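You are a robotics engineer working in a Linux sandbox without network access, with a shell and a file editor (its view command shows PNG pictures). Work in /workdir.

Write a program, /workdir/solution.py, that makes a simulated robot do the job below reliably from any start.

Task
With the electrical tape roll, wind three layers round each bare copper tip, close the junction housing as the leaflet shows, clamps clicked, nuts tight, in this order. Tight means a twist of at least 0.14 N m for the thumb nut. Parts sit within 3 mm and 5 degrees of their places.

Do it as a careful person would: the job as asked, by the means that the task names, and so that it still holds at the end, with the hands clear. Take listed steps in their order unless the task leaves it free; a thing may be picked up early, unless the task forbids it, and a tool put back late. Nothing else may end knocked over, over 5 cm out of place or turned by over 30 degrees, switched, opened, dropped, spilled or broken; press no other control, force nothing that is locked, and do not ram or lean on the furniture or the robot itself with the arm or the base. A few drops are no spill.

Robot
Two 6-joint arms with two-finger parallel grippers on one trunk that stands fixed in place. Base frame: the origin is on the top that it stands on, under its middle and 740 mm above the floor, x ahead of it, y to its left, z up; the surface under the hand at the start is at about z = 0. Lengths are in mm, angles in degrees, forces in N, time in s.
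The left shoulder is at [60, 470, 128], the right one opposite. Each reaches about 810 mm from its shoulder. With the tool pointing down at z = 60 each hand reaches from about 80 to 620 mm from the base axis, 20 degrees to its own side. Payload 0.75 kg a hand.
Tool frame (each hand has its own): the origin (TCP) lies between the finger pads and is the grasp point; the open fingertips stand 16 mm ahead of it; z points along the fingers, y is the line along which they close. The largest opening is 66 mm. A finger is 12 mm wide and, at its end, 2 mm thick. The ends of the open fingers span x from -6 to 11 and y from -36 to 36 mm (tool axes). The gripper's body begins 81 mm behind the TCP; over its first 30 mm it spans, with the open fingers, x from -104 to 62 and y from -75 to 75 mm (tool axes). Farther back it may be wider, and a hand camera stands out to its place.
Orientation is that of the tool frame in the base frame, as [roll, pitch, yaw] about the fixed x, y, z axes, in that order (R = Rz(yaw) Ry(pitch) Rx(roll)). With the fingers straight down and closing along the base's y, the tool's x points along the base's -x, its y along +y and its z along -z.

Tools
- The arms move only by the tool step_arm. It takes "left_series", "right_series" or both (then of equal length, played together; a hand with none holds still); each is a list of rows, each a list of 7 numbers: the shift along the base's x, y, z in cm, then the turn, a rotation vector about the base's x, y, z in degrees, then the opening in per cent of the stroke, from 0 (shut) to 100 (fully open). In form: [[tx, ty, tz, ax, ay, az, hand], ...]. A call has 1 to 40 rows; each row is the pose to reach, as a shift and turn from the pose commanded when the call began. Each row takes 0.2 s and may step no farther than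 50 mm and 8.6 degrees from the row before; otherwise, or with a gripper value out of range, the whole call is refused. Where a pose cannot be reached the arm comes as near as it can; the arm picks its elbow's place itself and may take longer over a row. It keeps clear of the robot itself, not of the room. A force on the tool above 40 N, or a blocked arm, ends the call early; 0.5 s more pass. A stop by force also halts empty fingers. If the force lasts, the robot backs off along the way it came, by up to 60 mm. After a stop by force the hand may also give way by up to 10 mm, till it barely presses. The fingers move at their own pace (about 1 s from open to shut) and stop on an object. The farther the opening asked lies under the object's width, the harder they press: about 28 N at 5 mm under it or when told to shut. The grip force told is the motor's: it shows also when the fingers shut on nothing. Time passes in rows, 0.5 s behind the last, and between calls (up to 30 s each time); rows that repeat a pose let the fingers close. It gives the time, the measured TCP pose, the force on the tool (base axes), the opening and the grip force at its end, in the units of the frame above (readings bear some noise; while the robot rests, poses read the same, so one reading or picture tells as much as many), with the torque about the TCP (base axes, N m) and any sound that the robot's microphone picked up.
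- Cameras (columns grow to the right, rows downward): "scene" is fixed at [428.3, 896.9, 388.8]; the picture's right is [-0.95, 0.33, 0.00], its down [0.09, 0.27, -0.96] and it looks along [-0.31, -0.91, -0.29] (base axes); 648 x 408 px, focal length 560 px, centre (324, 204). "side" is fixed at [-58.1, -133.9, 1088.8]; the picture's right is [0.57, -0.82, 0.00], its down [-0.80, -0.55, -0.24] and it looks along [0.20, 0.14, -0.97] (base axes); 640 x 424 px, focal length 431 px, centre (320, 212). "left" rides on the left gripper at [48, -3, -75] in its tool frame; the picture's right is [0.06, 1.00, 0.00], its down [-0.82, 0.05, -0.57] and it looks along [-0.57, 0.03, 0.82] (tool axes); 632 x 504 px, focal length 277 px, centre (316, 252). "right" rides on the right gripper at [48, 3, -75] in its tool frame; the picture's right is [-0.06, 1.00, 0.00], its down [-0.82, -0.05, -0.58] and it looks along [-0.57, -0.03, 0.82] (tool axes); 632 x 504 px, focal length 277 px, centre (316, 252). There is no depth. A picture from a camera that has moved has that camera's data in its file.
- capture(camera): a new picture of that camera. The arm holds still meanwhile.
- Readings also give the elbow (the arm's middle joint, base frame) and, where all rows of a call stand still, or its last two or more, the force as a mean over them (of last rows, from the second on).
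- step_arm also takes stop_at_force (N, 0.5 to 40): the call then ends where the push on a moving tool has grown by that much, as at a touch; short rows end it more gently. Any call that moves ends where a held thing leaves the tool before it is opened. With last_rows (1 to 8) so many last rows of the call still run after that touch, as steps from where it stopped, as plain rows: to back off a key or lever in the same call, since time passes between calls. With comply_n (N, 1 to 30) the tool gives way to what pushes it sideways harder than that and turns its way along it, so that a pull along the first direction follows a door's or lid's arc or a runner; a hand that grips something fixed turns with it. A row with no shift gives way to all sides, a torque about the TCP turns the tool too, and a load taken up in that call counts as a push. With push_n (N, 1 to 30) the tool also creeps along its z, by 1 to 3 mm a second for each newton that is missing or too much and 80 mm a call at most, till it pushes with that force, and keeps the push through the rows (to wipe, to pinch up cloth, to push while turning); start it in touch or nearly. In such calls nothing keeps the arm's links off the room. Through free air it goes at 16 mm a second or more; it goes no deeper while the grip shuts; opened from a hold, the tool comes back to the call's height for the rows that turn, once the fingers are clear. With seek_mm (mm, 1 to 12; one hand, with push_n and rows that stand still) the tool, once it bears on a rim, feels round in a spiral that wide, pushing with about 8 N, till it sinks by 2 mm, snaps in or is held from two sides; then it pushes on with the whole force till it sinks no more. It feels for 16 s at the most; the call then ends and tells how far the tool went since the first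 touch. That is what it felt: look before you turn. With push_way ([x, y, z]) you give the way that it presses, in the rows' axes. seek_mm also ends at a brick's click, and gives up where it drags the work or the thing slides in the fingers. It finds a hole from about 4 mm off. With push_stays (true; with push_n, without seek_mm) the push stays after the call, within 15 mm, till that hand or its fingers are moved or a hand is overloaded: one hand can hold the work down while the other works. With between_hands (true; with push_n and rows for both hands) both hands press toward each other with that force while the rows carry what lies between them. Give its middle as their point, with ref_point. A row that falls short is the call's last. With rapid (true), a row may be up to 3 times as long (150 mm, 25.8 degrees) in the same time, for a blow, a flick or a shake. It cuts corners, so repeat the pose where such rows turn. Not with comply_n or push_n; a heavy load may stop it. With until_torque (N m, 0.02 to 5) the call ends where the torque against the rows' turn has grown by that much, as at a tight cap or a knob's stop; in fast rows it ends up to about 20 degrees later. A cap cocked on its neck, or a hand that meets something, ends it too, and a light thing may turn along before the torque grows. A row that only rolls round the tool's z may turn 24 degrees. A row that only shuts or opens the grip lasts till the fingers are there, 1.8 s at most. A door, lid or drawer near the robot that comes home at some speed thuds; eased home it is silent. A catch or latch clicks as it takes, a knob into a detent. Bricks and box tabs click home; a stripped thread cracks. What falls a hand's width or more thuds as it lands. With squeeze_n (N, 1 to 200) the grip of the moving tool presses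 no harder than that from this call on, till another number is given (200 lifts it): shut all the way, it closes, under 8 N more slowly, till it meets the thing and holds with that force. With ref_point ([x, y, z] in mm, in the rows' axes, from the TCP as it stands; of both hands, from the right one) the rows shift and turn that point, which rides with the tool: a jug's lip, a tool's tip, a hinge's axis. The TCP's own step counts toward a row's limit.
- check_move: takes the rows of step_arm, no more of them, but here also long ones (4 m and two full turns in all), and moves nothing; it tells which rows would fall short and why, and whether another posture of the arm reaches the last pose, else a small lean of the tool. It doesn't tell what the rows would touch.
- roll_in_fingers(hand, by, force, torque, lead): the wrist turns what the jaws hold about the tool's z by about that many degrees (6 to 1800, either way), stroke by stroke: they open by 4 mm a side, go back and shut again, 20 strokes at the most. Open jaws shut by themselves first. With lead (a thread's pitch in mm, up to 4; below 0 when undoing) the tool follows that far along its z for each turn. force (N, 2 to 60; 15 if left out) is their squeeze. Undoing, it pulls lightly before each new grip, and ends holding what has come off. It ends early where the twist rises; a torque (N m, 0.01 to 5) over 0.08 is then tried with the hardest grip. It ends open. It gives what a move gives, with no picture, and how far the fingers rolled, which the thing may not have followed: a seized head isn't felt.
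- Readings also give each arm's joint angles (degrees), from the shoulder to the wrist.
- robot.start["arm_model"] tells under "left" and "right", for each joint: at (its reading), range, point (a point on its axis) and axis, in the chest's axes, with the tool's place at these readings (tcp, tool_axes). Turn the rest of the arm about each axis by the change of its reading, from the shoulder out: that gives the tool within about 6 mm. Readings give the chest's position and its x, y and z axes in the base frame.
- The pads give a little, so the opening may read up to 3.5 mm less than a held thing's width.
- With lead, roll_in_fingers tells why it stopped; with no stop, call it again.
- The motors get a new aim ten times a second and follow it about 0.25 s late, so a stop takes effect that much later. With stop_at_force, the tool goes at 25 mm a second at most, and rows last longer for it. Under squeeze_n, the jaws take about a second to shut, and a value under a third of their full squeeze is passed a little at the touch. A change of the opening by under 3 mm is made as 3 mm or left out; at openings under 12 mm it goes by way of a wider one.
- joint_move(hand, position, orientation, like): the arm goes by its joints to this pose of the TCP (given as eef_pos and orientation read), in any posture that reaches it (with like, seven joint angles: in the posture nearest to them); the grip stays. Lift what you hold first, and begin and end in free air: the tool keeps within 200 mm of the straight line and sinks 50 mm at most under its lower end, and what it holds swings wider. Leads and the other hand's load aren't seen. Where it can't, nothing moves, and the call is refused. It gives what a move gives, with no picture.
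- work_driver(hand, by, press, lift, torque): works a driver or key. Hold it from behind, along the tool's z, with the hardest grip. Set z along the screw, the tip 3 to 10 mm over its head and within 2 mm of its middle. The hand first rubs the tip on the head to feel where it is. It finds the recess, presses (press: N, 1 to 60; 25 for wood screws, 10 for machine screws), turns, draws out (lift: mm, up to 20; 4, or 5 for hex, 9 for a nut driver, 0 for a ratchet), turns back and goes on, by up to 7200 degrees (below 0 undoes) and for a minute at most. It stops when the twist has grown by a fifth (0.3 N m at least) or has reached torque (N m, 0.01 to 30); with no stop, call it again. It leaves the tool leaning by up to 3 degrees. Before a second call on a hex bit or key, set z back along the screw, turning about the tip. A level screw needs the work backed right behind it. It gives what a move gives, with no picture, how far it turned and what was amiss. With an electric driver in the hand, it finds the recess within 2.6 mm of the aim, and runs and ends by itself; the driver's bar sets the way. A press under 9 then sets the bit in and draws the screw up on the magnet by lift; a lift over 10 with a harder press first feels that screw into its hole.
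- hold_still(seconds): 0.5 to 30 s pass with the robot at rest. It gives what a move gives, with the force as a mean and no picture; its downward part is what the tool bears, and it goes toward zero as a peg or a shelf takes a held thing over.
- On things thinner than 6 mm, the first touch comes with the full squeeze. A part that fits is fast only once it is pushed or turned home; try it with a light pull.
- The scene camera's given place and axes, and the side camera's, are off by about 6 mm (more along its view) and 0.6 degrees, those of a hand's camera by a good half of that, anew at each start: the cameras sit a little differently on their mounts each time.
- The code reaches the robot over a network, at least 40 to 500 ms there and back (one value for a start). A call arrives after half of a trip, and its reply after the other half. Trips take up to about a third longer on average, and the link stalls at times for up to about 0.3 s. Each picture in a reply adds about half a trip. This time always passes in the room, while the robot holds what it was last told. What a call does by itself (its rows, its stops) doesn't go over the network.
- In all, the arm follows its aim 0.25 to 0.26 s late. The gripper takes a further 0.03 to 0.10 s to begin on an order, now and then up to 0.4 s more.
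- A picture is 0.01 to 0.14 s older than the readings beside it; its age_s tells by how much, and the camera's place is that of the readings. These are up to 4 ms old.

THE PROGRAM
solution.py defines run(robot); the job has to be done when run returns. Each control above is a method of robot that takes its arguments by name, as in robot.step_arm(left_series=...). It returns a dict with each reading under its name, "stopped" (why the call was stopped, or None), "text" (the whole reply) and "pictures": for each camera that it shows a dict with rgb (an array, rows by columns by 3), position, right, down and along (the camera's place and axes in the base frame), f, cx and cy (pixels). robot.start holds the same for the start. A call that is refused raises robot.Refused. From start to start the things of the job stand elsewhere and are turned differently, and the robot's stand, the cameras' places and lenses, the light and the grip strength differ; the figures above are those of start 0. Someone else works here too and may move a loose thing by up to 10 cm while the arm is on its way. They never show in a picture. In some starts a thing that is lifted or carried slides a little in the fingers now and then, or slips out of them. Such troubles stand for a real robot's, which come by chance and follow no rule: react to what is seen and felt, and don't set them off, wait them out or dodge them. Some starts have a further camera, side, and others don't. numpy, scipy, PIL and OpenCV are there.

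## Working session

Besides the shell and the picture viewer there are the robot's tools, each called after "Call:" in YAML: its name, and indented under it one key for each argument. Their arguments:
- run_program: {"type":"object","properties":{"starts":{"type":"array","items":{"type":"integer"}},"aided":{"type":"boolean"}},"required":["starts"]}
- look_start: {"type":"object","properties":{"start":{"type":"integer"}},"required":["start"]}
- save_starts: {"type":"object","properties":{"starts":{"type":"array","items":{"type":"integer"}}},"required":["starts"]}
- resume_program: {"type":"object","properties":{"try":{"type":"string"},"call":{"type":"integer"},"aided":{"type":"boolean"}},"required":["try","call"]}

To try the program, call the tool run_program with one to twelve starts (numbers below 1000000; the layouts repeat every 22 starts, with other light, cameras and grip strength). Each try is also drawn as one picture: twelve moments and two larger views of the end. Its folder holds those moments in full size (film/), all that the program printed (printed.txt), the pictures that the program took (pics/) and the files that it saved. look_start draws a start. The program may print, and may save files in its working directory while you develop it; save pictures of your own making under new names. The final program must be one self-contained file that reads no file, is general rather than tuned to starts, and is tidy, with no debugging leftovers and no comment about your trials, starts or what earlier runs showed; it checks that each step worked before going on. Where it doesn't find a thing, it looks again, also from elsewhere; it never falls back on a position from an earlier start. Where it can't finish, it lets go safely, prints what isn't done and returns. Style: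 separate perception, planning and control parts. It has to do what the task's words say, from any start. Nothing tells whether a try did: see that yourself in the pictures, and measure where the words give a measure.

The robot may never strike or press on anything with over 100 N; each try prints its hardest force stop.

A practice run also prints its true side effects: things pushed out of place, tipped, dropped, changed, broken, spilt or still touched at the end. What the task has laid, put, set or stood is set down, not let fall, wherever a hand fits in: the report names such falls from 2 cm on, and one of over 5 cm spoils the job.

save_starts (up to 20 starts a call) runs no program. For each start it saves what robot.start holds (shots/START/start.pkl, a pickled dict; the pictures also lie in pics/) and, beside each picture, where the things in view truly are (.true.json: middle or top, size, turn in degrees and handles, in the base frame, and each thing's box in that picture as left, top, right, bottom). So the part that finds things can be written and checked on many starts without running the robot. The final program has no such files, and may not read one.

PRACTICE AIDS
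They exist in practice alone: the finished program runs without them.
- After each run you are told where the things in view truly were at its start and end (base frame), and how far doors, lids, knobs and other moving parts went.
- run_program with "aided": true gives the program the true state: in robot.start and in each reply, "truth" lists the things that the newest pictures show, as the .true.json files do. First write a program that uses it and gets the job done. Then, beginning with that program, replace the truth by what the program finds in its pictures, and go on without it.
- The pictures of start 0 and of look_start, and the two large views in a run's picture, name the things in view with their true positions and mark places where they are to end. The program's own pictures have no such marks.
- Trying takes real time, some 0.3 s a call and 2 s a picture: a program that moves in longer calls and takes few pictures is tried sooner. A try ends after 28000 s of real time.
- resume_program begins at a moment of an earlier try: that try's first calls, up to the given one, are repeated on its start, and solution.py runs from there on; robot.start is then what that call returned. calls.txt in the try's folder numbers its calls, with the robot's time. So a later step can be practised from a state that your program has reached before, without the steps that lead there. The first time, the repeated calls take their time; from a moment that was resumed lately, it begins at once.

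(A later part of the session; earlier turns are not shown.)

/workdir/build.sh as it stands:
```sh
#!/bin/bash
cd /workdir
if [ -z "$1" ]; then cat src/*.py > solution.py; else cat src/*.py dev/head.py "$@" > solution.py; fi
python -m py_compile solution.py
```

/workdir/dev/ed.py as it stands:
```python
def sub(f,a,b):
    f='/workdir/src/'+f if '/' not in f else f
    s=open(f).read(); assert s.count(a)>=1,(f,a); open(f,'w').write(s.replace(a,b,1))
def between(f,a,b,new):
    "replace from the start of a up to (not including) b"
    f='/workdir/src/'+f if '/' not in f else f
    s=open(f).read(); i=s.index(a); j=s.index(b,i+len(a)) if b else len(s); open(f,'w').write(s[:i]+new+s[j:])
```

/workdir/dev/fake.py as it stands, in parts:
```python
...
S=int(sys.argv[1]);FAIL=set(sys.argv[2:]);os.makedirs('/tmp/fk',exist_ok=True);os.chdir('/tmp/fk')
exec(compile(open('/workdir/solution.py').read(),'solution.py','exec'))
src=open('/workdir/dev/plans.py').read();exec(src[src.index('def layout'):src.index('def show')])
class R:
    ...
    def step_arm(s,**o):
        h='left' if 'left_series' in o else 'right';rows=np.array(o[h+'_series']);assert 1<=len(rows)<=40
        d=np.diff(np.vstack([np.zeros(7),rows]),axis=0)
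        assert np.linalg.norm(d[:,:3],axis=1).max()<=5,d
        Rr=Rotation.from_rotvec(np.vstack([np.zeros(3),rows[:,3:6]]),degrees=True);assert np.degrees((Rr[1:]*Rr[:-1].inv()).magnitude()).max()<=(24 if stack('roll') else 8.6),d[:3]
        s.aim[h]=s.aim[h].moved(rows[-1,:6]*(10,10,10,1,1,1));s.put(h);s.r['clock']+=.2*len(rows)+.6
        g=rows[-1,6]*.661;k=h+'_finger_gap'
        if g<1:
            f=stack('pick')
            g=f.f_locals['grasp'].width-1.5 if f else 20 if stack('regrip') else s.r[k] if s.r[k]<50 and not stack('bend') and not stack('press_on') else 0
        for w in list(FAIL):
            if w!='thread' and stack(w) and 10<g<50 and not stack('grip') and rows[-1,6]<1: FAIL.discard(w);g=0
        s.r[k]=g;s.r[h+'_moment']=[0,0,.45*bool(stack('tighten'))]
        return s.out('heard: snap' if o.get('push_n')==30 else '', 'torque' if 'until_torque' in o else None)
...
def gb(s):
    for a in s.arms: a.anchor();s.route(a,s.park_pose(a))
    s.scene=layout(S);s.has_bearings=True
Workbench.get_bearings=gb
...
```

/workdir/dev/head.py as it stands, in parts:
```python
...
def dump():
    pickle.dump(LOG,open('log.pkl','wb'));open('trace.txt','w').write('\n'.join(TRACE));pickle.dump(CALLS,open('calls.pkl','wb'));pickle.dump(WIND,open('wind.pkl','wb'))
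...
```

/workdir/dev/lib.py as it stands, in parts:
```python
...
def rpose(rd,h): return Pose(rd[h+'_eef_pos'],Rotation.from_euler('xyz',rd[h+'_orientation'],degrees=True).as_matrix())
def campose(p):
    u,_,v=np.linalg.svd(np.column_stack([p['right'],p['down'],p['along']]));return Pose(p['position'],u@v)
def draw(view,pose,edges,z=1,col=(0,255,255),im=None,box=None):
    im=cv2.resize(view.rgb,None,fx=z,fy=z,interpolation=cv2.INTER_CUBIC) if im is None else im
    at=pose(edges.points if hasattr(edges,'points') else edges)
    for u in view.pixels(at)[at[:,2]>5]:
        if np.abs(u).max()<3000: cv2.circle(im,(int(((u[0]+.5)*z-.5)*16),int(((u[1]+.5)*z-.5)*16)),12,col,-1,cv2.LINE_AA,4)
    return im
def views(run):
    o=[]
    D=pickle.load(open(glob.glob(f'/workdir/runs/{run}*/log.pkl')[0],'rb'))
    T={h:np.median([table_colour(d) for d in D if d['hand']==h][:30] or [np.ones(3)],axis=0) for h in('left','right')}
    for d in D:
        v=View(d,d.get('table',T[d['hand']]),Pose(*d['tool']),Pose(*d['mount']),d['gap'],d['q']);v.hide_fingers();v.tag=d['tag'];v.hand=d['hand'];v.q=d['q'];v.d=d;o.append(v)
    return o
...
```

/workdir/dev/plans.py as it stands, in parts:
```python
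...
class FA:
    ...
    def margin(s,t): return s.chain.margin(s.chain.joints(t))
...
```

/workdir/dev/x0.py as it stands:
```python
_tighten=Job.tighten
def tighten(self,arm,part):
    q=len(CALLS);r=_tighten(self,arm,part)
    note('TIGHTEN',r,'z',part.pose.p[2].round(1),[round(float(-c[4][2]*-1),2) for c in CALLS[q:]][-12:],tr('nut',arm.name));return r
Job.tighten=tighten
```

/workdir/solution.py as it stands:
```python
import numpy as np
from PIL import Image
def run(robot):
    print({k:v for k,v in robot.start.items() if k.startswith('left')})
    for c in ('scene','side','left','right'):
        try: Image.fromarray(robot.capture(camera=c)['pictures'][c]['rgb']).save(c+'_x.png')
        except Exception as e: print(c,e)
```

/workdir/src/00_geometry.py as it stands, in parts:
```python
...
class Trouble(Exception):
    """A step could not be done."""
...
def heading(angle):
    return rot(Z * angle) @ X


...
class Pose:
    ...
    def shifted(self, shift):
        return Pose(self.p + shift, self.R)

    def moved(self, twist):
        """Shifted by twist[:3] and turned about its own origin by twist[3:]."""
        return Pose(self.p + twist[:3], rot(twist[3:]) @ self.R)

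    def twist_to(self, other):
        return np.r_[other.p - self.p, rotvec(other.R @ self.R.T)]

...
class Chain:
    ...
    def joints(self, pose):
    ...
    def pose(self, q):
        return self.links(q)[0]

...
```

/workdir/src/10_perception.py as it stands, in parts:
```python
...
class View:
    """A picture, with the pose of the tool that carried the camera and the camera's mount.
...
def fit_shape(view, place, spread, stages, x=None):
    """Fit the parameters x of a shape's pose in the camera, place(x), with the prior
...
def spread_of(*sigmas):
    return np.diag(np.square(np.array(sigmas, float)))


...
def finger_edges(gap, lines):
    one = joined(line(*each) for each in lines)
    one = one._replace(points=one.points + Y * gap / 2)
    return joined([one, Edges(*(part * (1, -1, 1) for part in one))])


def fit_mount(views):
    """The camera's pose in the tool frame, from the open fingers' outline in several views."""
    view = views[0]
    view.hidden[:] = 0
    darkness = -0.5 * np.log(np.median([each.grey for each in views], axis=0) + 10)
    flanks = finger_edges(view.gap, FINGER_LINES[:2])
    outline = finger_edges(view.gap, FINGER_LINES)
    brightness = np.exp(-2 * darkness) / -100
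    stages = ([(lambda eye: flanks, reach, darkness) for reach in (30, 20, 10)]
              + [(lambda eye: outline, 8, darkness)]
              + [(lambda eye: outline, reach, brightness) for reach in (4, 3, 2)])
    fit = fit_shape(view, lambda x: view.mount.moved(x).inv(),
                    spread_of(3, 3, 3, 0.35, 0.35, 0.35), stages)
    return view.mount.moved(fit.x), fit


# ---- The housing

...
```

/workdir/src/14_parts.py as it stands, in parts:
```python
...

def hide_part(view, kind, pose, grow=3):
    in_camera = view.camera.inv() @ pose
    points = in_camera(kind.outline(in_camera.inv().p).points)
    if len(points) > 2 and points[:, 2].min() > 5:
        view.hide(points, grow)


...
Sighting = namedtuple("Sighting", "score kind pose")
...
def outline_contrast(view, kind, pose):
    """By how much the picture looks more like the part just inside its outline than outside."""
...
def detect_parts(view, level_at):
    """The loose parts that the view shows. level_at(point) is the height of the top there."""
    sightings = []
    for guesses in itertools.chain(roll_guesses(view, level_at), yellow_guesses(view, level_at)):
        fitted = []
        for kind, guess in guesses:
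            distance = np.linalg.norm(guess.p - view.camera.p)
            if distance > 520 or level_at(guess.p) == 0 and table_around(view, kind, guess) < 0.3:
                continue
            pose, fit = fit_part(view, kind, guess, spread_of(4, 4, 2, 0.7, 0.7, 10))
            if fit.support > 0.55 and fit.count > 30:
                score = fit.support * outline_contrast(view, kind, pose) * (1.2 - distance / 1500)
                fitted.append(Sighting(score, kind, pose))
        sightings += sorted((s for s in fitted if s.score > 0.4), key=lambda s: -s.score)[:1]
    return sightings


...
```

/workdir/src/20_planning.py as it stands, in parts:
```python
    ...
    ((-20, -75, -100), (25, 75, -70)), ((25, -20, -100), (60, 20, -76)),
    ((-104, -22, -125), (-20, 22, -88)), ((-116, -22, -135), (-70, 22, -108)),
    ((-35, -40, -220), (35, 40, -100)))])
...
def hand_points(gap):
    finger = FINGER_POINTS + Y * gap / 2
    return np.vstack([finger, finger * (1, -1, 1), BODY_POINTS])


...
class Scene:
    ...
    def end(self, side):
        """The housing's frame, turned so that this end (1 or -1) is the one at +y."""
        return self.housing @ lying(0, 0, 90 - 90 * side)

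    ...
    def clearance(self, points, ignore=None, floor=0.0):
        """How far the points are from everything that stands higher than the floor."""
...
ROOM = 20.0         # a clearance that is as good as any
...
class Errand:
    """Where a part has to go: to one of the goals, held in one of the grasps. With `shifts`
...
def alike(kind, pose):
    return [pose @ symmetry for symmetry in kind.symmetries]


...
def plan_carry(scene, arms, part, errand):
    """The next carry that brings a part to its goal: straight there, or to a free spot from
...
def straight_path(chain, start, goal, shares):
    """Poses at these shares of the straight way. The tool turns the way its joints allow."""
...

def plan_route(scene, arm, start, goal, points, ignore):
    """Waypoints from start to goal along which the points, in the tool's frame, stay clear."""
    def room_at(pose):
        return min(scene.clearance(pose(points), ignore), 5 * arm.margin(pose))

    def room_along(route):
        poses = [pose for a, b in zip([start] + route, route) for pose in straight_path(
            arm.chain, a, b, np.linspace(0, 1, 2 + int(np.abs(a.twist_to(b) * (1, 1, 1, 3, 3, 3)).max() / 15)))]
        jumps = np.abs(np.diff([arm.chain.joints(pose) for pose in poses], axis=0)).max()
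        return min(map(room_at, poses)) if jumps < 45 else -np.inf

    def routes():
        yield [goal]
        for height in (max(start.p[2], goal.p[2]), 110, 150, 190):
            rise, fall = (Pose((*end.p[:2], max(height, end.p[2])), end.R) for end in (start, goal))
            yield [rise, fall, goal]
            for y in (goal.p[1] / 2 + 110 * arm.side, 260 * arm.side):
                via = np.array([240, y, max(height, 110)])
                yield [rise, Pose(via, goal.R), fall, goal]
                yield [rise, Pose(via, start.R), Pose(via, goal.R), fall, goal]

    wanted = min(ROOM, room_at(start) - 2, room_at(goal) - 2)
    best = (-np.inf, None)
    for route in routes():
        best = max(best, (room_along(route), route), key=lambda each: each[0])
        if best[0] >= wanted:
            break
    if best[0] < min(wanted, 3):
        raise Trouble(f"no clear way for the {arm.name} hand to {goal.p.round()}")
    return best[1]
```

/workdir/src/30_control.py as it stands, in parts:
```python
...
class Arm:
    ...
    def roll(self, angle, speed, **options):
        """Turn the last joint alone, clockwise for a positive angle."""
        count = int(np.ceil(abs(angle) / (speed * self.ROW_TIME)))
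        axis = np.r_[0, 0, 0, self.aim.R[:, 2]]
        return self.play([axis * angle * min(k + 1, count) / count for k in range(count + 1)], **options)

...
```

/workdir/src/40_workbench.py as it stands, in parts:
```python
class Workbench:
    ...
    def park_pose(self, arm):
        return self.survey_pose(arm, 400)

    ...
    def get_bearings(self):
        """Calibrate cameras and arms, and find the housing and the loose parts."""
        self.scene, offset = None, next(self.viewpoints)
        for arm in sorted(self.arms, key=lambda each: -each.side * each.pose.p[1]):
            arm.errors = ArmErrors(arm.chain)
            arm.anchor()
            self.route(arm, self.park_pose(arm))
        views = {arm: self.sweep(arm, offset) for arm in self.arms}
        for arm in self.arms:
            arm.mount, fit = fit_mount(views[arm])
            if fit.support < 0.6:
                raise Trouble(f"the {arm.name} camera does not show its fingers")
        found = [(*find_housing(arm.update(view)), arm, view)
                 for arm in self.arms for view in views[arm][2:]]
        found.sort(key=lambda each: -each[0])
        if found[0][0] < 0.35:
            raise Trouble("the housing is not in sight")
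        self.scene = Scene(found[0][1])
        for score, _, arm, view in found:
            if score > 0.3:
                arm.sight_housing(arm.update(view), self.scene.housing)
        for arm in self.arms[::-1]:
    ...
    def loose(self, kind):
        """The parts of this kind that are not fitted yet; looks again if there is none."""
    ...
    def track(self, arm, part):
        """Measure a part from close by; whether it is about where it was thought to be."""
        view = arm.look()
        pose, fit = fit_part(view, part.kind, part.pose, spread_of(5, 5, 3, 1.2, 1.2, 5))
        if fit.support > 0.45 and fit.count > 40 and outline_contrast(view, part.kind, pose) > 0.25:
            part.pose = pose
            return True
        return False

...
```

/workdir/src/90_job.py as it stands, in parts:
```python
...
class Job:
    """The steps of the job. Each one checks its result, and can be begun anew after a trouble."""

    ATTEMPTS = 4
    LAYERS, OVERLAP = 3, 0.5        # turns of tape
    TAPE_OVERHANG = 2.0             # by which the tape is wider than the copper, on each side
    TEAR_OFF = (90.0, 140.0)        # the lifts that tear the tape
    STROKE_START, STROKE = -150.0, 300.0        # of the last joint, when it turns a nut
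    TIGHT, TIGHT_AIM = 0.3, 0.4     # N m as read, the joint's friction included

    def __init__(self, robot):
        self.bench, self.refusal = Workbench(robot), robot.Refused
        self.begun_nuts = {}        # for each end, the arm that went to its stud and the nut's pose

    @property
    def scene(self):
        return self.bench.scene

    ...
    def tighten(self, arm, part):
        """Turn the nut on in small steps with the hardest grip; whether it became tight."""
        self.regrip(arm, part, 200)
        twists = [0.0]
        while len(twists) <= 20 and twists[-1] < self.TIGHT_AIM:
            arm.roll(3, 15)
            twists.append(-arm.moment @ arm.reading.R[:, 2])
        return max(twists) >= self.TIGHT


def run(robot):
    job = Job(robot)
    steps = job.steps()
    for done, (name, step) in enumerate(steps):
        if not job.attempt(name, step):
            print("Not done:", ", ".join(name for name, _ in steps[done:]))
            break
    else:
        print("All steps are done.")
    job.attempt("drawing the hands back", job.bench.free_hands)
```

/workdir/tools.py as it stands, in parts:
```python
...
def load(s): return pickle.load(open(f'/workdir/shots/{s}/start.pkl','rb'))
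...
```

View /tmp/m.png

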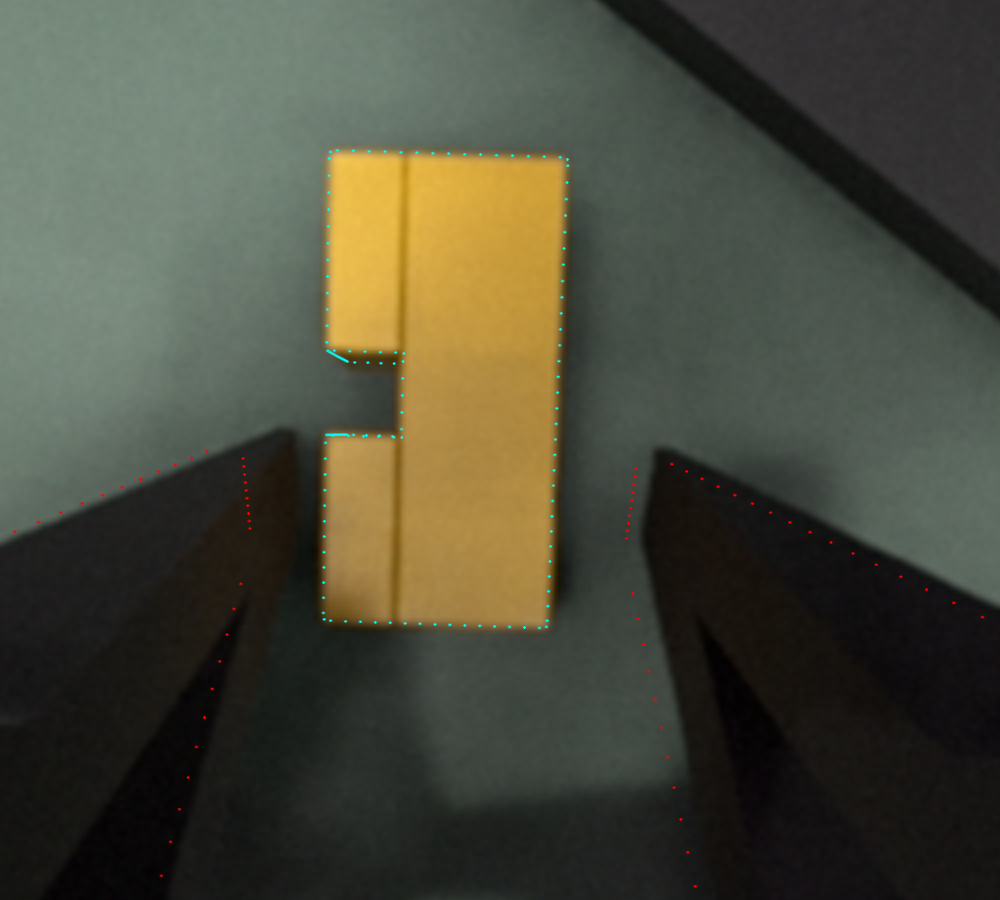

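```bash
cd /workdir && cat > /tmp/c.py <<'E'
exec(open('/workdir/dev/lib.py').read())
import os
out={}
for d in sorted(glob.glob('/workdir/runs/01[2-7]*/log.pkl')):
    run=d.split('/')[3]
    D=pickle.load(open(d,'rb'))[:12]
    for h in('left','right'):
        E=[e for e in D if e['hand']==h]
        if len(E)<6: continue
        out[run,h]=[{k:(cv2.imdecode(np.frombuffer(v,np.uint8),1) if k=='rgb' and isinstance(v,bytes) else v) for k,v in e.items()} for e in E]
pickle.dump(out,open('/tmp/sweeps.pkl','wb'))
for (run,h),E in out.items(): print(run,h,E[0]['mount'][0],E[0]['f'],E[0]['gap'])
E
python /tmp/c.py
```

```text
012_start24 left [ 45.92  -0.35 -76.24] 277.2 66.1
012_start24 right [ 52.79   5.47 -76.64] 277.2 66.1
013_start24 left [ 45.92  -0.32 -76.25] 277.2 66.1
013_start24 right [ 52.8    5.47 -76.64] 277.2 66.1
014_start26 left [ 49.89  -5.7  -79.76] 277.2 66.1
014_start26 right [ 49.21   5.23 -75.16] 277.2 66.1
014_start27 left [ 48.48  -1.98 -73.82] 277.2 65.9
014_start27 right [ 48.23   3.87 -74.19] 277.2 65.9
014_start30 left [ 51.68  -3.11 -77.53] 277.2 65.9
014_start30 right [ 52.74  -0.02 -77.04] 277.2 65.9
014_start33 left [ 46.44  -4.71 -71.99] 277.2 66.0
014_start33 right [ 49.55   2.89 -74.65] 277.2 66.0
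014_start36 left [ 49.56  -3.82 -75.1 ] 277.2 66.0
014_start36 right [ 54.34   2.44 -73.75] 277.2 66.0
014_start39 left [ 46.69  -4.04 -71.44] 277.2 66.1
014_start39 right [ 46.84   4.36 -74.59] 277.2 66.1
016_start27 left [ 52.26  -3.21 -80.01] 277.2 65.9
016_start27 right [ 49.54   3.34 -77.98] 277.2 65.9
016_start31 left [ 50.83  -3.35 -75.81] 277.2 66.1
016_start31 right [ 49.02   1.45 -73.48] 277.2 66.1
016_start36 left [ 49.55  -3.8  -75.11] 277.2 66.0
016_start36 right [ 54.33   2.44 -73.76] 277.2 66.0
016_start37 left [ 48.47  -0.54 -71.68] 277.2 66.0
016_start37 right [ 46.58   4.46 -70.48] 277.2 66.0
016_start40 left [ 47.74  -2.94 -69.37] 277.2 66.1
016_start40 right [ 45.34   2.02 -72.28] 277.2 66.1
016_start41 left [ 48.29  -3.79 -72.68] 277.2 65.9
016_start41 right [ 49.24   1.88 -76.77] 277.2 65.9
017_start45 left [ 45.68  -4.74 -76.78] 277.2 65.9
017_start45 right [ 46.99  -0.19 -76.24] 277.2 65.9
017_start48 left [ 42.86  -5.58 -68.92] 277.2 65.9
017_start48 right [ 51.42   5.12 -80.9 ] 277.2 65.9
017_start49 left [ 47.14  -0.97 -71.18] 277.2 66.0
017_start49 right [ 50.46   2.2  -76.65] 277.2 66.0
017_start51 left [ 50.39  -6.61 -77.69] 277.2 66.1
017_start51 right [ 52.77   0.72 -81.71] 277.2 66.1
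017_start54 left [ 45.88  -3.28 -72.57] 277.2 66.1
017_start54 right [ 50.06   6.81 -79.3 ] 277.2 66.1
017_start58 left [ 53.     0.39 -69.04] 277.2 66.0
017_start58 right [ 51.66   4.16 -77.17] 277.2 66.0
```

```bash
cd /workdir && cat > /tmp/d.py <<'E'
exec(open('/workdir/dev/lib.py').read())
S=pickle.load(open('/tmp/sweeps.pkl','rb'))
NOM={}
for h in('left','right'):
    st=load(0);pic=st['pictures'][h];NOM[h]=rpose(st,h).inv()@campose(pic)
def vs(run,h,mount=None):
    return [View(e,e['table'],Pose(*e['tool']),mount or Pose(*e['mount']),e['gap'],e['q']) for e in S[run,h]]
if __name__=='__main__':
    v=vs('017_start58','left')
    med=np.median([x.rgb for x in v],axis=0).astype(np.uint8);v[0].rgb=(255*(med/255)**.6).astype(np.uint8)
    im=draw(v[0],v[0].mount.inv(),finger_edges(v[0].gap,FINGER_LINES),z=2,col=(255,0,0))
    im=draw(v[0],NOM['left'].inv(),finger_edges(v[0].gap,FINGER_LINES),z=2,im=im,col=(0,255,255))
    Image.fromarray(im[300:]).save('/tmp/m.png')
    for k in S:
        if 'table' not in S[k][0]: continue
        m,f=fit_mount(vs(*k,NOM[k[1]]));print(*k,f.x,'%.2f'%f.support,f.count)
E
python /tmp/d.py
```

```text
013_start24 left [-2.65  1.94 -2.58  0.14 -0.01 -0.36] 0.88 119
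013_start24 right [ 4.43  1.54 -2.7   0.06 -0.2   0.24] 0.89 125
014_start26 left [ 1.31 -3.45 -6.1  -0.18  0.2  -0.03] 0.89 124
014_start26 right [ 0.84  1.29 -1.22  0.29  0.03  0.19] 0.89 124
014_start27 left [ 3.71 -0.93 -6.33  0.15  0.26 -0.  ] 0.89 124
014_start27 right [ 1.23 -0.65 -4.37  0.35 -0.2  -0.19] 0.87 122
014_start30 left [ 3.11 -0.88 -3.85  0.15 -0.17 -0.07] 0.87 122
014_start30 right [ 4.36 -4.   -3.1   0.11  0.08  0.11] 0.87 122
014_start33 left [-2.14 -2.49  1.67  0.    0.01  0.11] 0.89 121
014_start33 right [ 1.17 -1.1  -0.72  0.74  0.03  0.38] 0.88 123
014_start36 left [ 0.99 -1.64 -1.43 -0.17 -0.04  0.13] 0.87 122
014_start36 right [ 5.98 -1.59  0.2   0.36  0.19 -0.17] 0.89 124
014_start39 left [-1.88 -1.77  2.24 -0.32 -0.27  0.19] 0.89 119
014_start39 right [-1.53  0.42 -0.64  0.34  0.02  0.18] 0.88 123
016_start27 left [ 3.69 -0.97 -6.33  0.14  0.27 -0.01] 0.89 124
016_start27 right [ 1.19 -0.62 -4.04  0.39 -0.23 -0.19] 0.83 116
016_start31 left [ 2.27 -1.17 -2.13 -0.25 -0.17  0.02] 0.87 122
016_start31 right [ 0.66 -2.52  0.47  0.08 -0.4   0.26] 0.88 121
016_start36 left [ 0.98 -1.62 -1.44 -0.16 -0.04  0.13] 0.86 121
016_start36 right [ 5.97 -1.59  0.19  0.36  0.2  -0.18] 0.89 124
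016_start37 left [-0.09  1.66  1.97 -0.19 -0.02 -0.51] 0.90 118
016_start37 right [-1.78  0.49  3.47  0.15 -0.23 -0.3 ] 0.89 118
016_start40 left [-0.84 -0.67  4.29 -0.14 -0.03  0.04] 0.92 119
016_start40 right [-3.04 -1.91  1.66  0.53 -0.03  0.26] 0.90 119
016_start41 left [-0.29 -1.56  0.98 -0.34 -0.54 -0.32] 0.88 123
016_start41 right [ 0.87 -2.1  -2.83  0.33 -0.42  0.19] 0.88 123
017_start45 left [-2.89 -2.5  -3.1  -0.21 -0.26 -0.04] 0.86 120
017_start45 right [-1.37 -4.15 -2.29  0.62 -0.21  0.  ] 0.87 119
017_start48 left [-5.71 -3.36  4.75 -0.4  -0.43 -0.13] 0.98 116
017_start48 right [ 3.06  1.13 -6.97  0.25  0.05  0.05] 0.89 125
017_start49 left [-1.44  1.31  2.48 -0.16  0.12 -0.11] 0.88 114
017_start49 right [ 2.08 -1.74 -2.71  0.09 -0.12  0.13] 0.88 123
017_start51 left [ 1.83 -4.35 -4.01 -0.09 -0.01  0.09] 0.89 124
017_start51 right [ 4.39 -3.25 -7.78  0.34 -0.1   0.4 ] 0.88 123
017_start54 left [-2.69 -1.07  1.11 -0.26  0.05 -0.25] 0.88 119
017_start54 right [ 1.72  2.84 -5.35  0.34 -0.16  0.07] 0.89 125
017_start58 left [ 7.87 -2.48 -5.16 -0.21 -0.15  0.07] 0.88 123
017_start58 right [ 3.29  0.16 -3.24  0.29 -0.25  0.  ] 0.89 124
```

View /tmp/m.png

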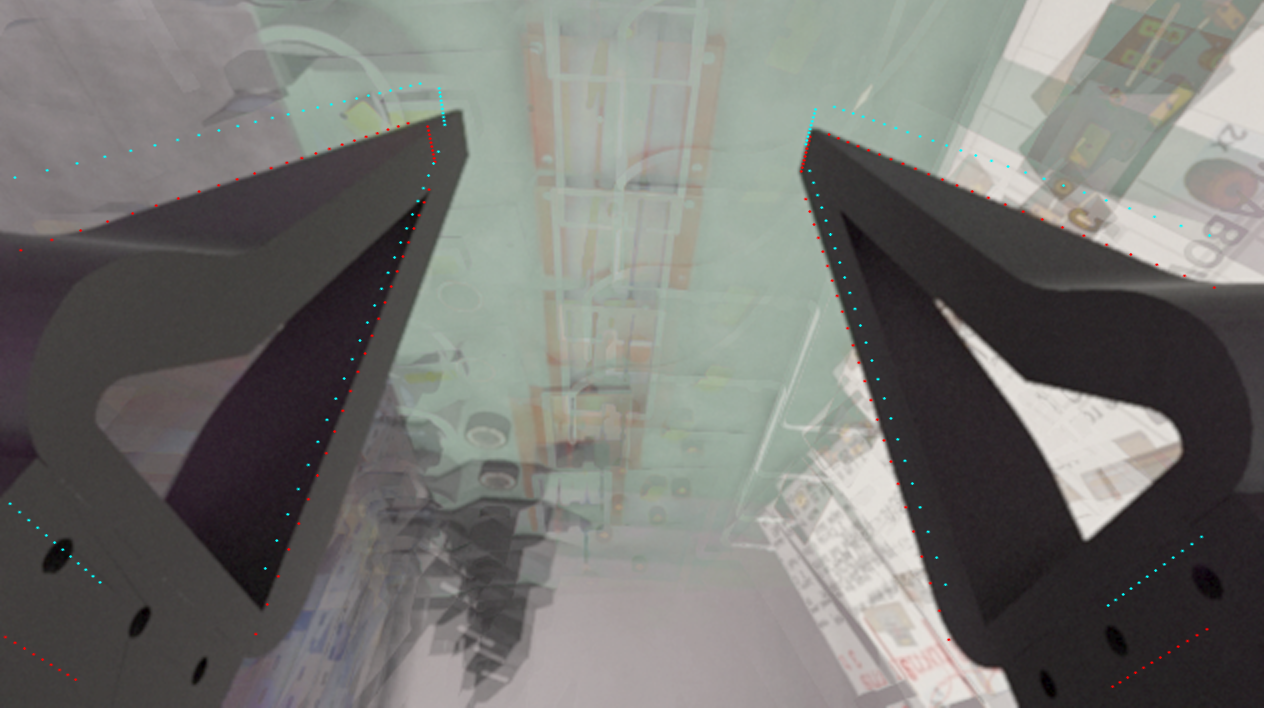

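```bash
cd /workdir && cat > /tmp/e.py <<'E'
exec(open('/workdir/dev/ed.py').read())
between('10_perception.py','    fit = fit_shape(view, lambda x: view.mount.moved(x).inv(),','# ---- The housing','''    fit = max((fit_shape(view, lambda x: view.mount.moved(x).inv(),
                         spread_of(3.5, 3.5, 3.5, 0.35, 0.35, 0.35), stages, (*guess, 0, 0, 0))
               for guess in [(0, 0, 0), *itertools.product((-5, 5), repeat=3)]),
              key=lambda each: each.count)
    return view.mount.moved(fit.x), fit


''')
sub('40_workbench.py','''            arm.mount, fit = fit_mount(views[arm])
            if fit.support < 0.6:
                raise Trouble(f"the {arm.name} camera does not show its fingers")
''','''            mount, fit = fit_mount(views[arm])
            if fit.support < 0.74:
                raise Trouble(f"the {arm.name} camera does not show its fingers")
            arm.mount = mount
''')
sub('20_planning.py','((-104, -22, -125), (-20, 22, -88))','((-104, -22, -125), (-20, 22, -81))')
between('90_job.py','        twists = [0.0]','def run(robot)','''        narrowest, hardest = arm.gap, 0.0
        for _ in range(25):
            arm.roll(3, 15)
            narrowest = min(narrowest, arm.gap)
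            hardest = max(hardest, -arm.moment @ arm.reading.R[:, 2])
            forced_open = arm.gap > narrowest + 0.8
            if hardest > (self.TIGHT if forced_open else self.SURELY_TIGHT):
                return True
        return False


''')
sub('90_job.py','''    TIGHT, TIGHT_AIM = 0.3, 0.4     # N m as read, the joint's friction included
''','''    TIGHT, SURELY_TIGHT = 0.27, 0.42            # N m as read, the joint's friction included
''')
sub('90_job.py','''        """Turn the nut on in small steps with the hardest grip; whether it became tight."""''','''        """Turn the nut on in small steps with the hardest grip, until the twist is high or the
        nut's corners force the jaws open. Returns whether that came about."""''')
E
python /tmp/e.py; cat > /tmp/c.py <<'E'
exec(open('/tmp/d.py').read().split("if __name__")[0])
import time
rng=np.random.default_rng(0);bad=0;n=0;t=time.time();sup=[]
for k in S:
    if 'table' not in S[k][0]: continue
    m0,f0=fit_mount(vs(*k,NOM[k[1]]));sup.append(f0.support)
    for j in range(3):
        m,f=fit_mount(vs(*k,m0.moved(np.r_[rng.normal(0,5,3),rng.normal(0,.35,3)])));e=m0.twist_to(m);n+=1
        if np.abs(e[:3]).max()>1.2: bad+=1;print(*k,e,f.support,f.count,f0.count)
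print(bad,n,(time.time()-t)/n*.75,min(sup))
E
python /tmp/c.py
```

```text
017_start58 left [-3.21  4.32  9.88 -0.31 -0.23  1.36] 0.5294117647058824 72 123
1 114 0.17326372548153526 0.8571428571428571
```

```bash
cd /workdir && cat > /tmp/e.py <<'E'
exec(open('/workdir/dev/ed.py').read())
sub('10_perception.py','''    darkness = -0.5 * np.log(np.median([each.grey for each in views], axis=0) + 10)
''','''    grey = np.median([each.grey for each in views], axis=0)
    darkness, brightness = -0.8 * np.log(grey + 50), grey / -100
''')
sub('10_perception.py','''    brightness = np.exp(-2 * darkness) / -100
''','')
E
python /tmp/e.py; cat > /tmp/c.py <<'E'
exec(open('/tmp/d.py').read().split("if __name__")[0])
import time
rng=np.random.default_rng(0);bad=0;n=0;t=time.time();sup=[]
for k in S:
    if 'table' not in S[k][0]: continue
    m0,f0=fit_mount(vs(*k,NOM[k[1]]));sup.append(f0.support)
    if np.abs(m0.p-S[k][0]['mount'][0]).max()>.5: print('changed',k,m0.p-S[k][0]['mount'][0])
    for j in range(30 if '58' in k[0] else 4):
        m,f=fit_mount(vs(*k,m0.moved(np.r_[rng.normal(0,5,3),rng.normal(0,.35,3)])));e=m0.twist_to(m);n+=1
        if np.abs(e[:3]).max()>1.2: bad+=1;print(*k,e,f.support,f.count,f0.count)
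print(bad,n,(time.time()-t)/n*.75,min(sup))
E
python /tmp/c.py; grep -n "TROUBLE" -B14 runs/017_start49/trace.txt | cut -c1-170 | head -30
```

```text
changed ('014_start27', 'left') [ 3.78 -1.23 -6.19]
changed ('014_start27', 'right') [ 1.38 -0.64 -4.21]
changed ('017_start58', 'left') [ 3.43 -5.15 -9.8 ]
0 204 0.15777045838973103 0.8571428571428571
778-  . 820.0 r pick<fetch 2 [ 92.7 109.7  26.8] F [-0.1 -1.6  0. ] g 54.0 
779-  . 821.3 r pick<fetch 2 [ 93.7 111.3  29.4] F [ 1.5  9.4 -0.1] g 54.0 
780-  . 822.6 r pick<fetch 2 [ 93.1 109.1  30.5] F [-0.7 -1.9  0.2] g 54.0 
781-  . 823.9 r pick<fetch 2 [ 93.1 109.4  30.5] F [ 0.  -4.4  0.5] g 54.0 
782-  . 825.2 r pick<fetch 2 [ 93.1 109.5  30.5] F [-0.5 -7.2  1.2] g 54.0 
783-  . 826.5 r pick<fetch 2 [ 93.1 110.   30.5] F [-0.4 -6.5  1.7] g 54.0 
784-  . 827.8 r pick<fetch 2 [ 93.1 110.8  27.7] F [-0.4 -3.6  1.8] g 54.0 
785-  . 829.5 r settle<pick 4 [ 93.5 111.1  23.2] F [1.4 7.1 0.5] g 54.0 
786-  . 831.0 r settle<pick 3 [ 92.8 109.3  18.4] F [ 1.6 10.9  1.6] g 54.0 
787-  . 833.1 r grip<pick 6 [ 92.6 109.6  18.4] F [0.3 1.  1.4] g 39.6 {'squeeze_n': 200}
788-  . 835.0 r pick<fetch 5 [ 92.2 109.2  37.7] F [ 0.  -0.5 -3. ] g 39.6 
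789-#82 r look_at_held<pick [ 92.2 109.2  37.7] t 835.0
790-   fit lead clamp off [-0.   0.1 -0.4  0.   0.1 -0.1] 0.90 110
791-   fit lead clamp off [-0.   0.1 -0.6 -0.   0.  -0.1] 0.88 107
792:TROUBLE the right clamp Trouble('no clear way for the right hand to [ 300. -215.   42.]') 835.0
```

```bash
cd /workdir && cat > /tmp/e.py <<'E'
exec(open('/workdir/dev/ed.py').read())
between('20_planning.py','def plan_route',None,'''def plan_route(scene, arm, start, goal, points, ignore):
    """Waypoints from start to goal along which the points, in the tool's frame, stay clear."""
    def room_at(pose):
        return min(scene.clearance(pose(points), ignore), 5 * arm.margin(pose))

    def room_between(a, b):
        if min(arm.margin(a), arm.margin(b)) < 0:
            return -np.inf
        count = 2 + int(np.abs(a.twist_to(b) * (1, 1, 1, 3, 3, 3)).max() / 15)
        poses = straight_path(arm.chain, a, b, np.linspace(0, 1, count))
        jumps = np.abs(np.diff([arm.chain.joints(pose) for pose in poses], axis=0)).max()
        return min(map(room_at, poses)) if jumps < 45 else -np.inf

    def good_enough(options, room_of):
        """The first option with the wanted room, or else the best one; and its room."""
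        best = (-np.inf, None)
        for option in options:
            best = max((room_of(option), option), best, key=lambda each: each[0])
            if best[0] >= wanted:
                break
        return best

    def gate(end, height):
        """A pose at this height that leads to the end: straight above it, where that can be."""
        above = Pose((*end.p[:2], max(height, end.p[2])), end.R)
        shifts = [0] + [aside * heading(angle) for aside in (60, 120) for angle in range(0, 360, 45)]
        return good_enough(map(above.shifted, shifts), partial(room_between, end))[1]

    def routes():
        yield [goal]
        for height in (max(start.p[2], goal.p[2]), 110, 150, 190, 80):
            rise, fall = gate(start, height), gate(goal, height)
            yield [rise, fall, goal]
            for y in (goal.p[1] / 2 + 110 * arm.side, 260 * arm.side):
                via = np.array([240, y, max(height, 110)])
                yield [rise, Pose(via, goal.R), fall, goal]
                yield [rise, Pose(via, start.R), Pose(via, goal.R), fall, goal]

    wanted = min(ROOM, room_at(start) - 2, room_at(goal) - 2)
    room, best = good_enough(routes(), lambda route: min(map(room_between, [start] + route, route)))
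    if room < min(wanted, 3):
        arm.barred.append(goal)
        raise Trouble(f"no clear way for the {arm.name} hand to {goal.p.round()}")
    return best
''')
sub('40_workbench.py','''        if fit.support > 0.45 and fit.count > 40 and outline_contrast(view, part.kind, pose) > 0.25:
            part.pose = pose
''','''        if fit.support > 0.45 and fit.count > 40 and outline_contrast(view, part.kind, pose) > 0.25:
            part.pose = levelled(pose, part.pose)
''')
sub('40_workbench.py','spread_of(5, 5, 3, 1.2, 1.2, 5))','spread_of(5, 5, 3, 0.8, 0.8, 5))')
sub('14_parts.py','''def hide_part(''','''def levelled(pose, guess):
    """The pose with no other tilt than the guess has."""
    return Pose(pose.p, rot(guess.twist_to(pose)[3:] * Z) @ guess.R)


def hide_part(''')
sub('14_parts.py','fitted.append(Sighting(score, kind, pose))','fitted.append(Sighting(score, kind, levelled(pose, guess)))')
E
python /tmp/e.py; cat dev/plans.py | head -40; ls shots | tr '\n' ' '
```

```text
exec(open('/workdir/dev/lib.py').read())
import os,time
OFF=float(os.environ.get('OFF',0))
class FA:
    STROKE=66.1;barred=[]
    def __init__(s,n,side): s.name,s.side,s.chain=n,side,Chain(side);s.errors=s
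    def joints_for(s,t,rounds=1): return s.chain.joints(t.shifted(OFF*s.side*Y))
    def margin(s,t): return s.chain.margin(s.chain.joints(t))
arms=[FA('L',1),FA('R',-1)]
def layout(s,flip=1):
    T={}
    for c in('scene','side','left','right'):
        if os.path.exists(f'/workdir/shots/{s}/pics/000_{c}.true.json'):
            for t in truth(s,c): T[(t['name'],tuple(t.get('centre',())))]=t
    h=[t for t in T.values() if t['name']=='junction housing'][0]
    sc=Scene(lying(*h['centre'][:2]))
    for t in T.values():
        k={'lead clamp':CLAMP,'thumb nut':NUT,'junction cover':COVER,'electrical tape roll':ROLL}.get(t['name'])
        if k: sc.loose.append(Part(k,k.resting(*t['centre'][:2],t['yaw']+90,rot(X*90*flip) if k is CLAMP else np.eye(3))))
    g=TABLE_GRID;sc.table.to_tall=(385-g[0]).astype(np.float32)
    return sc
def show(p): return '%s%.0f/w%d,t%.0f>%.0f'%(p.arm.name,p.rating,p.grasp.width,*[np.degrees(np.arccos(-(x@p.grasp.tool).R[2,2]*.9999)) for x in(p.start,p.goal)]) if p.goal and p.start else 'NONE'
def fetch(sc,er):
    o=''
    for k in range(4):
        L=[p for p in sc.loose if p.kind is er.kind]
        part,pl=max(((p,plan_carry(sc,arms,p,er)) for p in L),key=lambda e:e[1].rating+DETOUR*e[1].direct)
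        if pl.direct: return part,pl,o+show(pl)
        part.pose=pl.goal;o+=show(pl)+'@%d,%d+'%tuple(pl.goal.p[:2])
    return part,pl,o+'LOOP'
if __name__=='__main__':
  for s in map(int,sys.argv[1:]):
    t0=time.time();sc=layout(s,1 if s%2 else -1);o=[]
    _,pl,t=fetch(sc,taping_errand(sc,(1,-1)));o.append(t+' y%.0f'%pl.goal.yaw)
    sc.upright=set()
    for kind,seat in[(CLAMP,sc.end(d)@Pose((0,PIN_Y,21.9))) for d in(1,-1)]+[(COVER,sc.housing@Pose(Z*57.6))]+[(NUT,sc.end(d)@Pose((0,STUD_Y,58.9))) for d in(1,-1)]:
        part,pl,t=fetch(sc,Errand(kind,alike(kind,seat),GRASPS[NUT][:1] if kind is NUT else None));o.append(t);sc.loose.remove(part);part.pose=seat;sc.fitted.append(part)
    print(s,' | '.join(o),'%.0fs'%(time.time()-t0),flush=True)
0 1 10 11 12 13 14 15 16 17 18 19 2 20 21 3 4 5 6 7 8 9 
```

```bash
cd /workdir && ./build.sh && cp solution.py /tmp/sol_fake.py && sed -i "s#open('/workdir/solution.py')#open(os.environ.get('SOL','/workdir/solution.py'))#; s#s.scene=layout(S)#s.scene=layout(S,int(os.environ.get('FLIP',1)))#" dev/fake.py && sed -i "s/\[0,0,.45\*bool/[0,0,.5*bool/" dev/fake.py && export OMP_NUM_THREADS=1 OPENBLAS_NUM_THREADS=1 && time (for s in 7 5; do SOL=/tmp/sol_fake.py python dev/fake.py $s 2>&1 | sed "s/^/$s: /" & done; wait)
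```

```text
7: All steps are done.
7: calls 487 clock 862.8000000000003
5: All steps are done.
5: calls 494 clock 863.2000000000005
real	1m2.014s
user	1m55.960s
sys	0m0.867s
```

```bash
cd /workdir && cat > dev/cp.py <<'E'
exec(open('/workdir/dev/lib.py').read())
import time
def restore(run,k):
    class U(pickle.Unpickler):
        def persistent_load(self,k): return None if k=='robot' else globals()[k]
        def find_class(self,m,n): return Exception if n=='Refused' or 'Refused' in n else super().find_class(m,n)
    return U(open(f'/workdir/runs/{run}/cp_{k}.pkl','rb')).load()['bench']
E
cat > /tmp/c.py <<'E'
exec(open('/workdir/dev/cp.py').read())
b=restore('017_start51',10);sc=b.scene
top=sc.end(-1)@Pose((0,STUD_Y,STUD_TOP+8));part=b.loose(NUT)[0]
p=plan_carry(sc,b.arms,part,Errand(NUT,alike(NUT,top),GRASPS[NUT][:1]));print(p.arm.name,p.rating,part.pose.p)
t=time.time();g=(p.start@p.grasp.tool).shifted(Z*HOVER)
print([x.p for x in plan_route(sc,p.arm,b.park_pose(p.arm),g,hand_points(36),None)],time.time()-t)
print([x.p for x in plan_route(sc,p.arm,g.shifted(-Z*17),(p.goal@p.grasp.tool).shifted(Z*35),hand_points(20),part)],time.time()-t)
b=restore('017_start49',7);sc=b.scene;part=b.loose(CLAMP)[0];seat=sc.end(-1)@Pose((0,PIN_Y,21.9))
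p=plan_carry(sc,b.arms,part,Errand(CLAMP,alike(CLAMP,seat)));print(p.arm.name,p.rating,part.pose.p,p.goal.p);t=time.time()
print([x.p for x in plan_route(sc,p.arm,(p.start@p.grasp.tool).shifted(Z*20),(p.goal@p.grasp.tool).shifted(Z*25),hand_points(40),part)],time.time()-t)
E
python /tmp/c.py 2>&1 | tail -8
```

```text
<string>:7: DeprecationWarning: Pickle, copy, and deepcopy support will be removed from itertools in Python 3.14.
left 8.161911776169681 [  12.19 -106.83    7.96]
[array([200., 400., 250.]), array([240., 260., 190.]), array([240., 260., 190.]), array([ 54.62, -64.89, 190.  ]), array([  12.2 , -107.32,   61.16])] 2.7412729263305664
[array([178.94, -66.39, 112.7 ])] 2.7692177295684814
right 7.116701544939335 [300.77 -60.37   7.85] [ 300. -220.    8.]
[array([ 295.37, -228.23,   42.87])] 0.07023191452026367
```

```bash
cd /workdir && export OMP_NUM_THREADS=1 OPENBLAS_NUM_THREADS=1 && seq 0 21 | grep -vx "5\|7" | timeout 570 xargs -P2 -I{} sh -c 'SOL=/tmp/sol_fake.py FLIP=$((1-2*({}%2))) python dev/fake.py {} 2>&1 | tr "\n" " " | sed "s/^/{}: /"; echo' | cut -c1-250
```

```text
1: All steps are done. calls 467 clock 836.8000000000006 
0: All steps are done. calls 468 clock 830.6000000000006 
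2: All steps are done. calls 447 clock 802.2000000000003 
3: All steps are done. calls 494 clock 886.0000000000007 
6: All steps are done. calls 445 clock 807.0000000000002 
4: All steps are done. calls 518 clock 914.4000000000011 
8: All steps are done. calls 455 clock 793.2 
9: All steps are done. calls 536 clock 966.2 
10: All steps are done. calls 475 clock 842.0000000000005 
11: All steps are done. calls 493 clock 845.6000000000003 
12: All steps are done. calls 476 clock 821.6000000000005 
13: All steps are done. calls 462 clock 810.2000000000003 
14: All steps are done. calls 499 clock 882.4000000000008 
16: All steps are done. calls 435 clock 772.0000000000003 
15: All steps are done. calls 489 clock 861.8000000000001 
17: All steps are done. calls 447 clock 786.4000000000001 
18: All steps are done. calls 451 clock 792.6000000000004 
19: All steps are done. calls 439 clock 778.8000000000003 
21: All steps are done. calls 447 clock 804.2000000000003 
20: All steps are done. calls 462 clock 825.6000000000004 
```

```bash
cd /workdir && ./build.sh dev/x0.py && cat > dev/rep.sh <<'E'
#!/bin/bash
for d in /workdir/runs/$1*; do echo "== $(basename $d)"; grep "TROUBLE\|>>\|TIGHTEN\|bare_copper True" $d/trace.txt | grep -v "torque grew\|heard: snap$" | sed 's/ (the readings are.*//; s/\[(\[.*//' | cut -c1-170; echo "looks again: $(grep -c STOCK $d/trace.txt) picks: $(grep -c 'look_at_held<pick' $d/trace.txt) presses: $(grep -c "slip_on.*push_n" $d/trace.txt)"; done
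E
chmod +x dev/rep.sh
```

```text
(no output)
```

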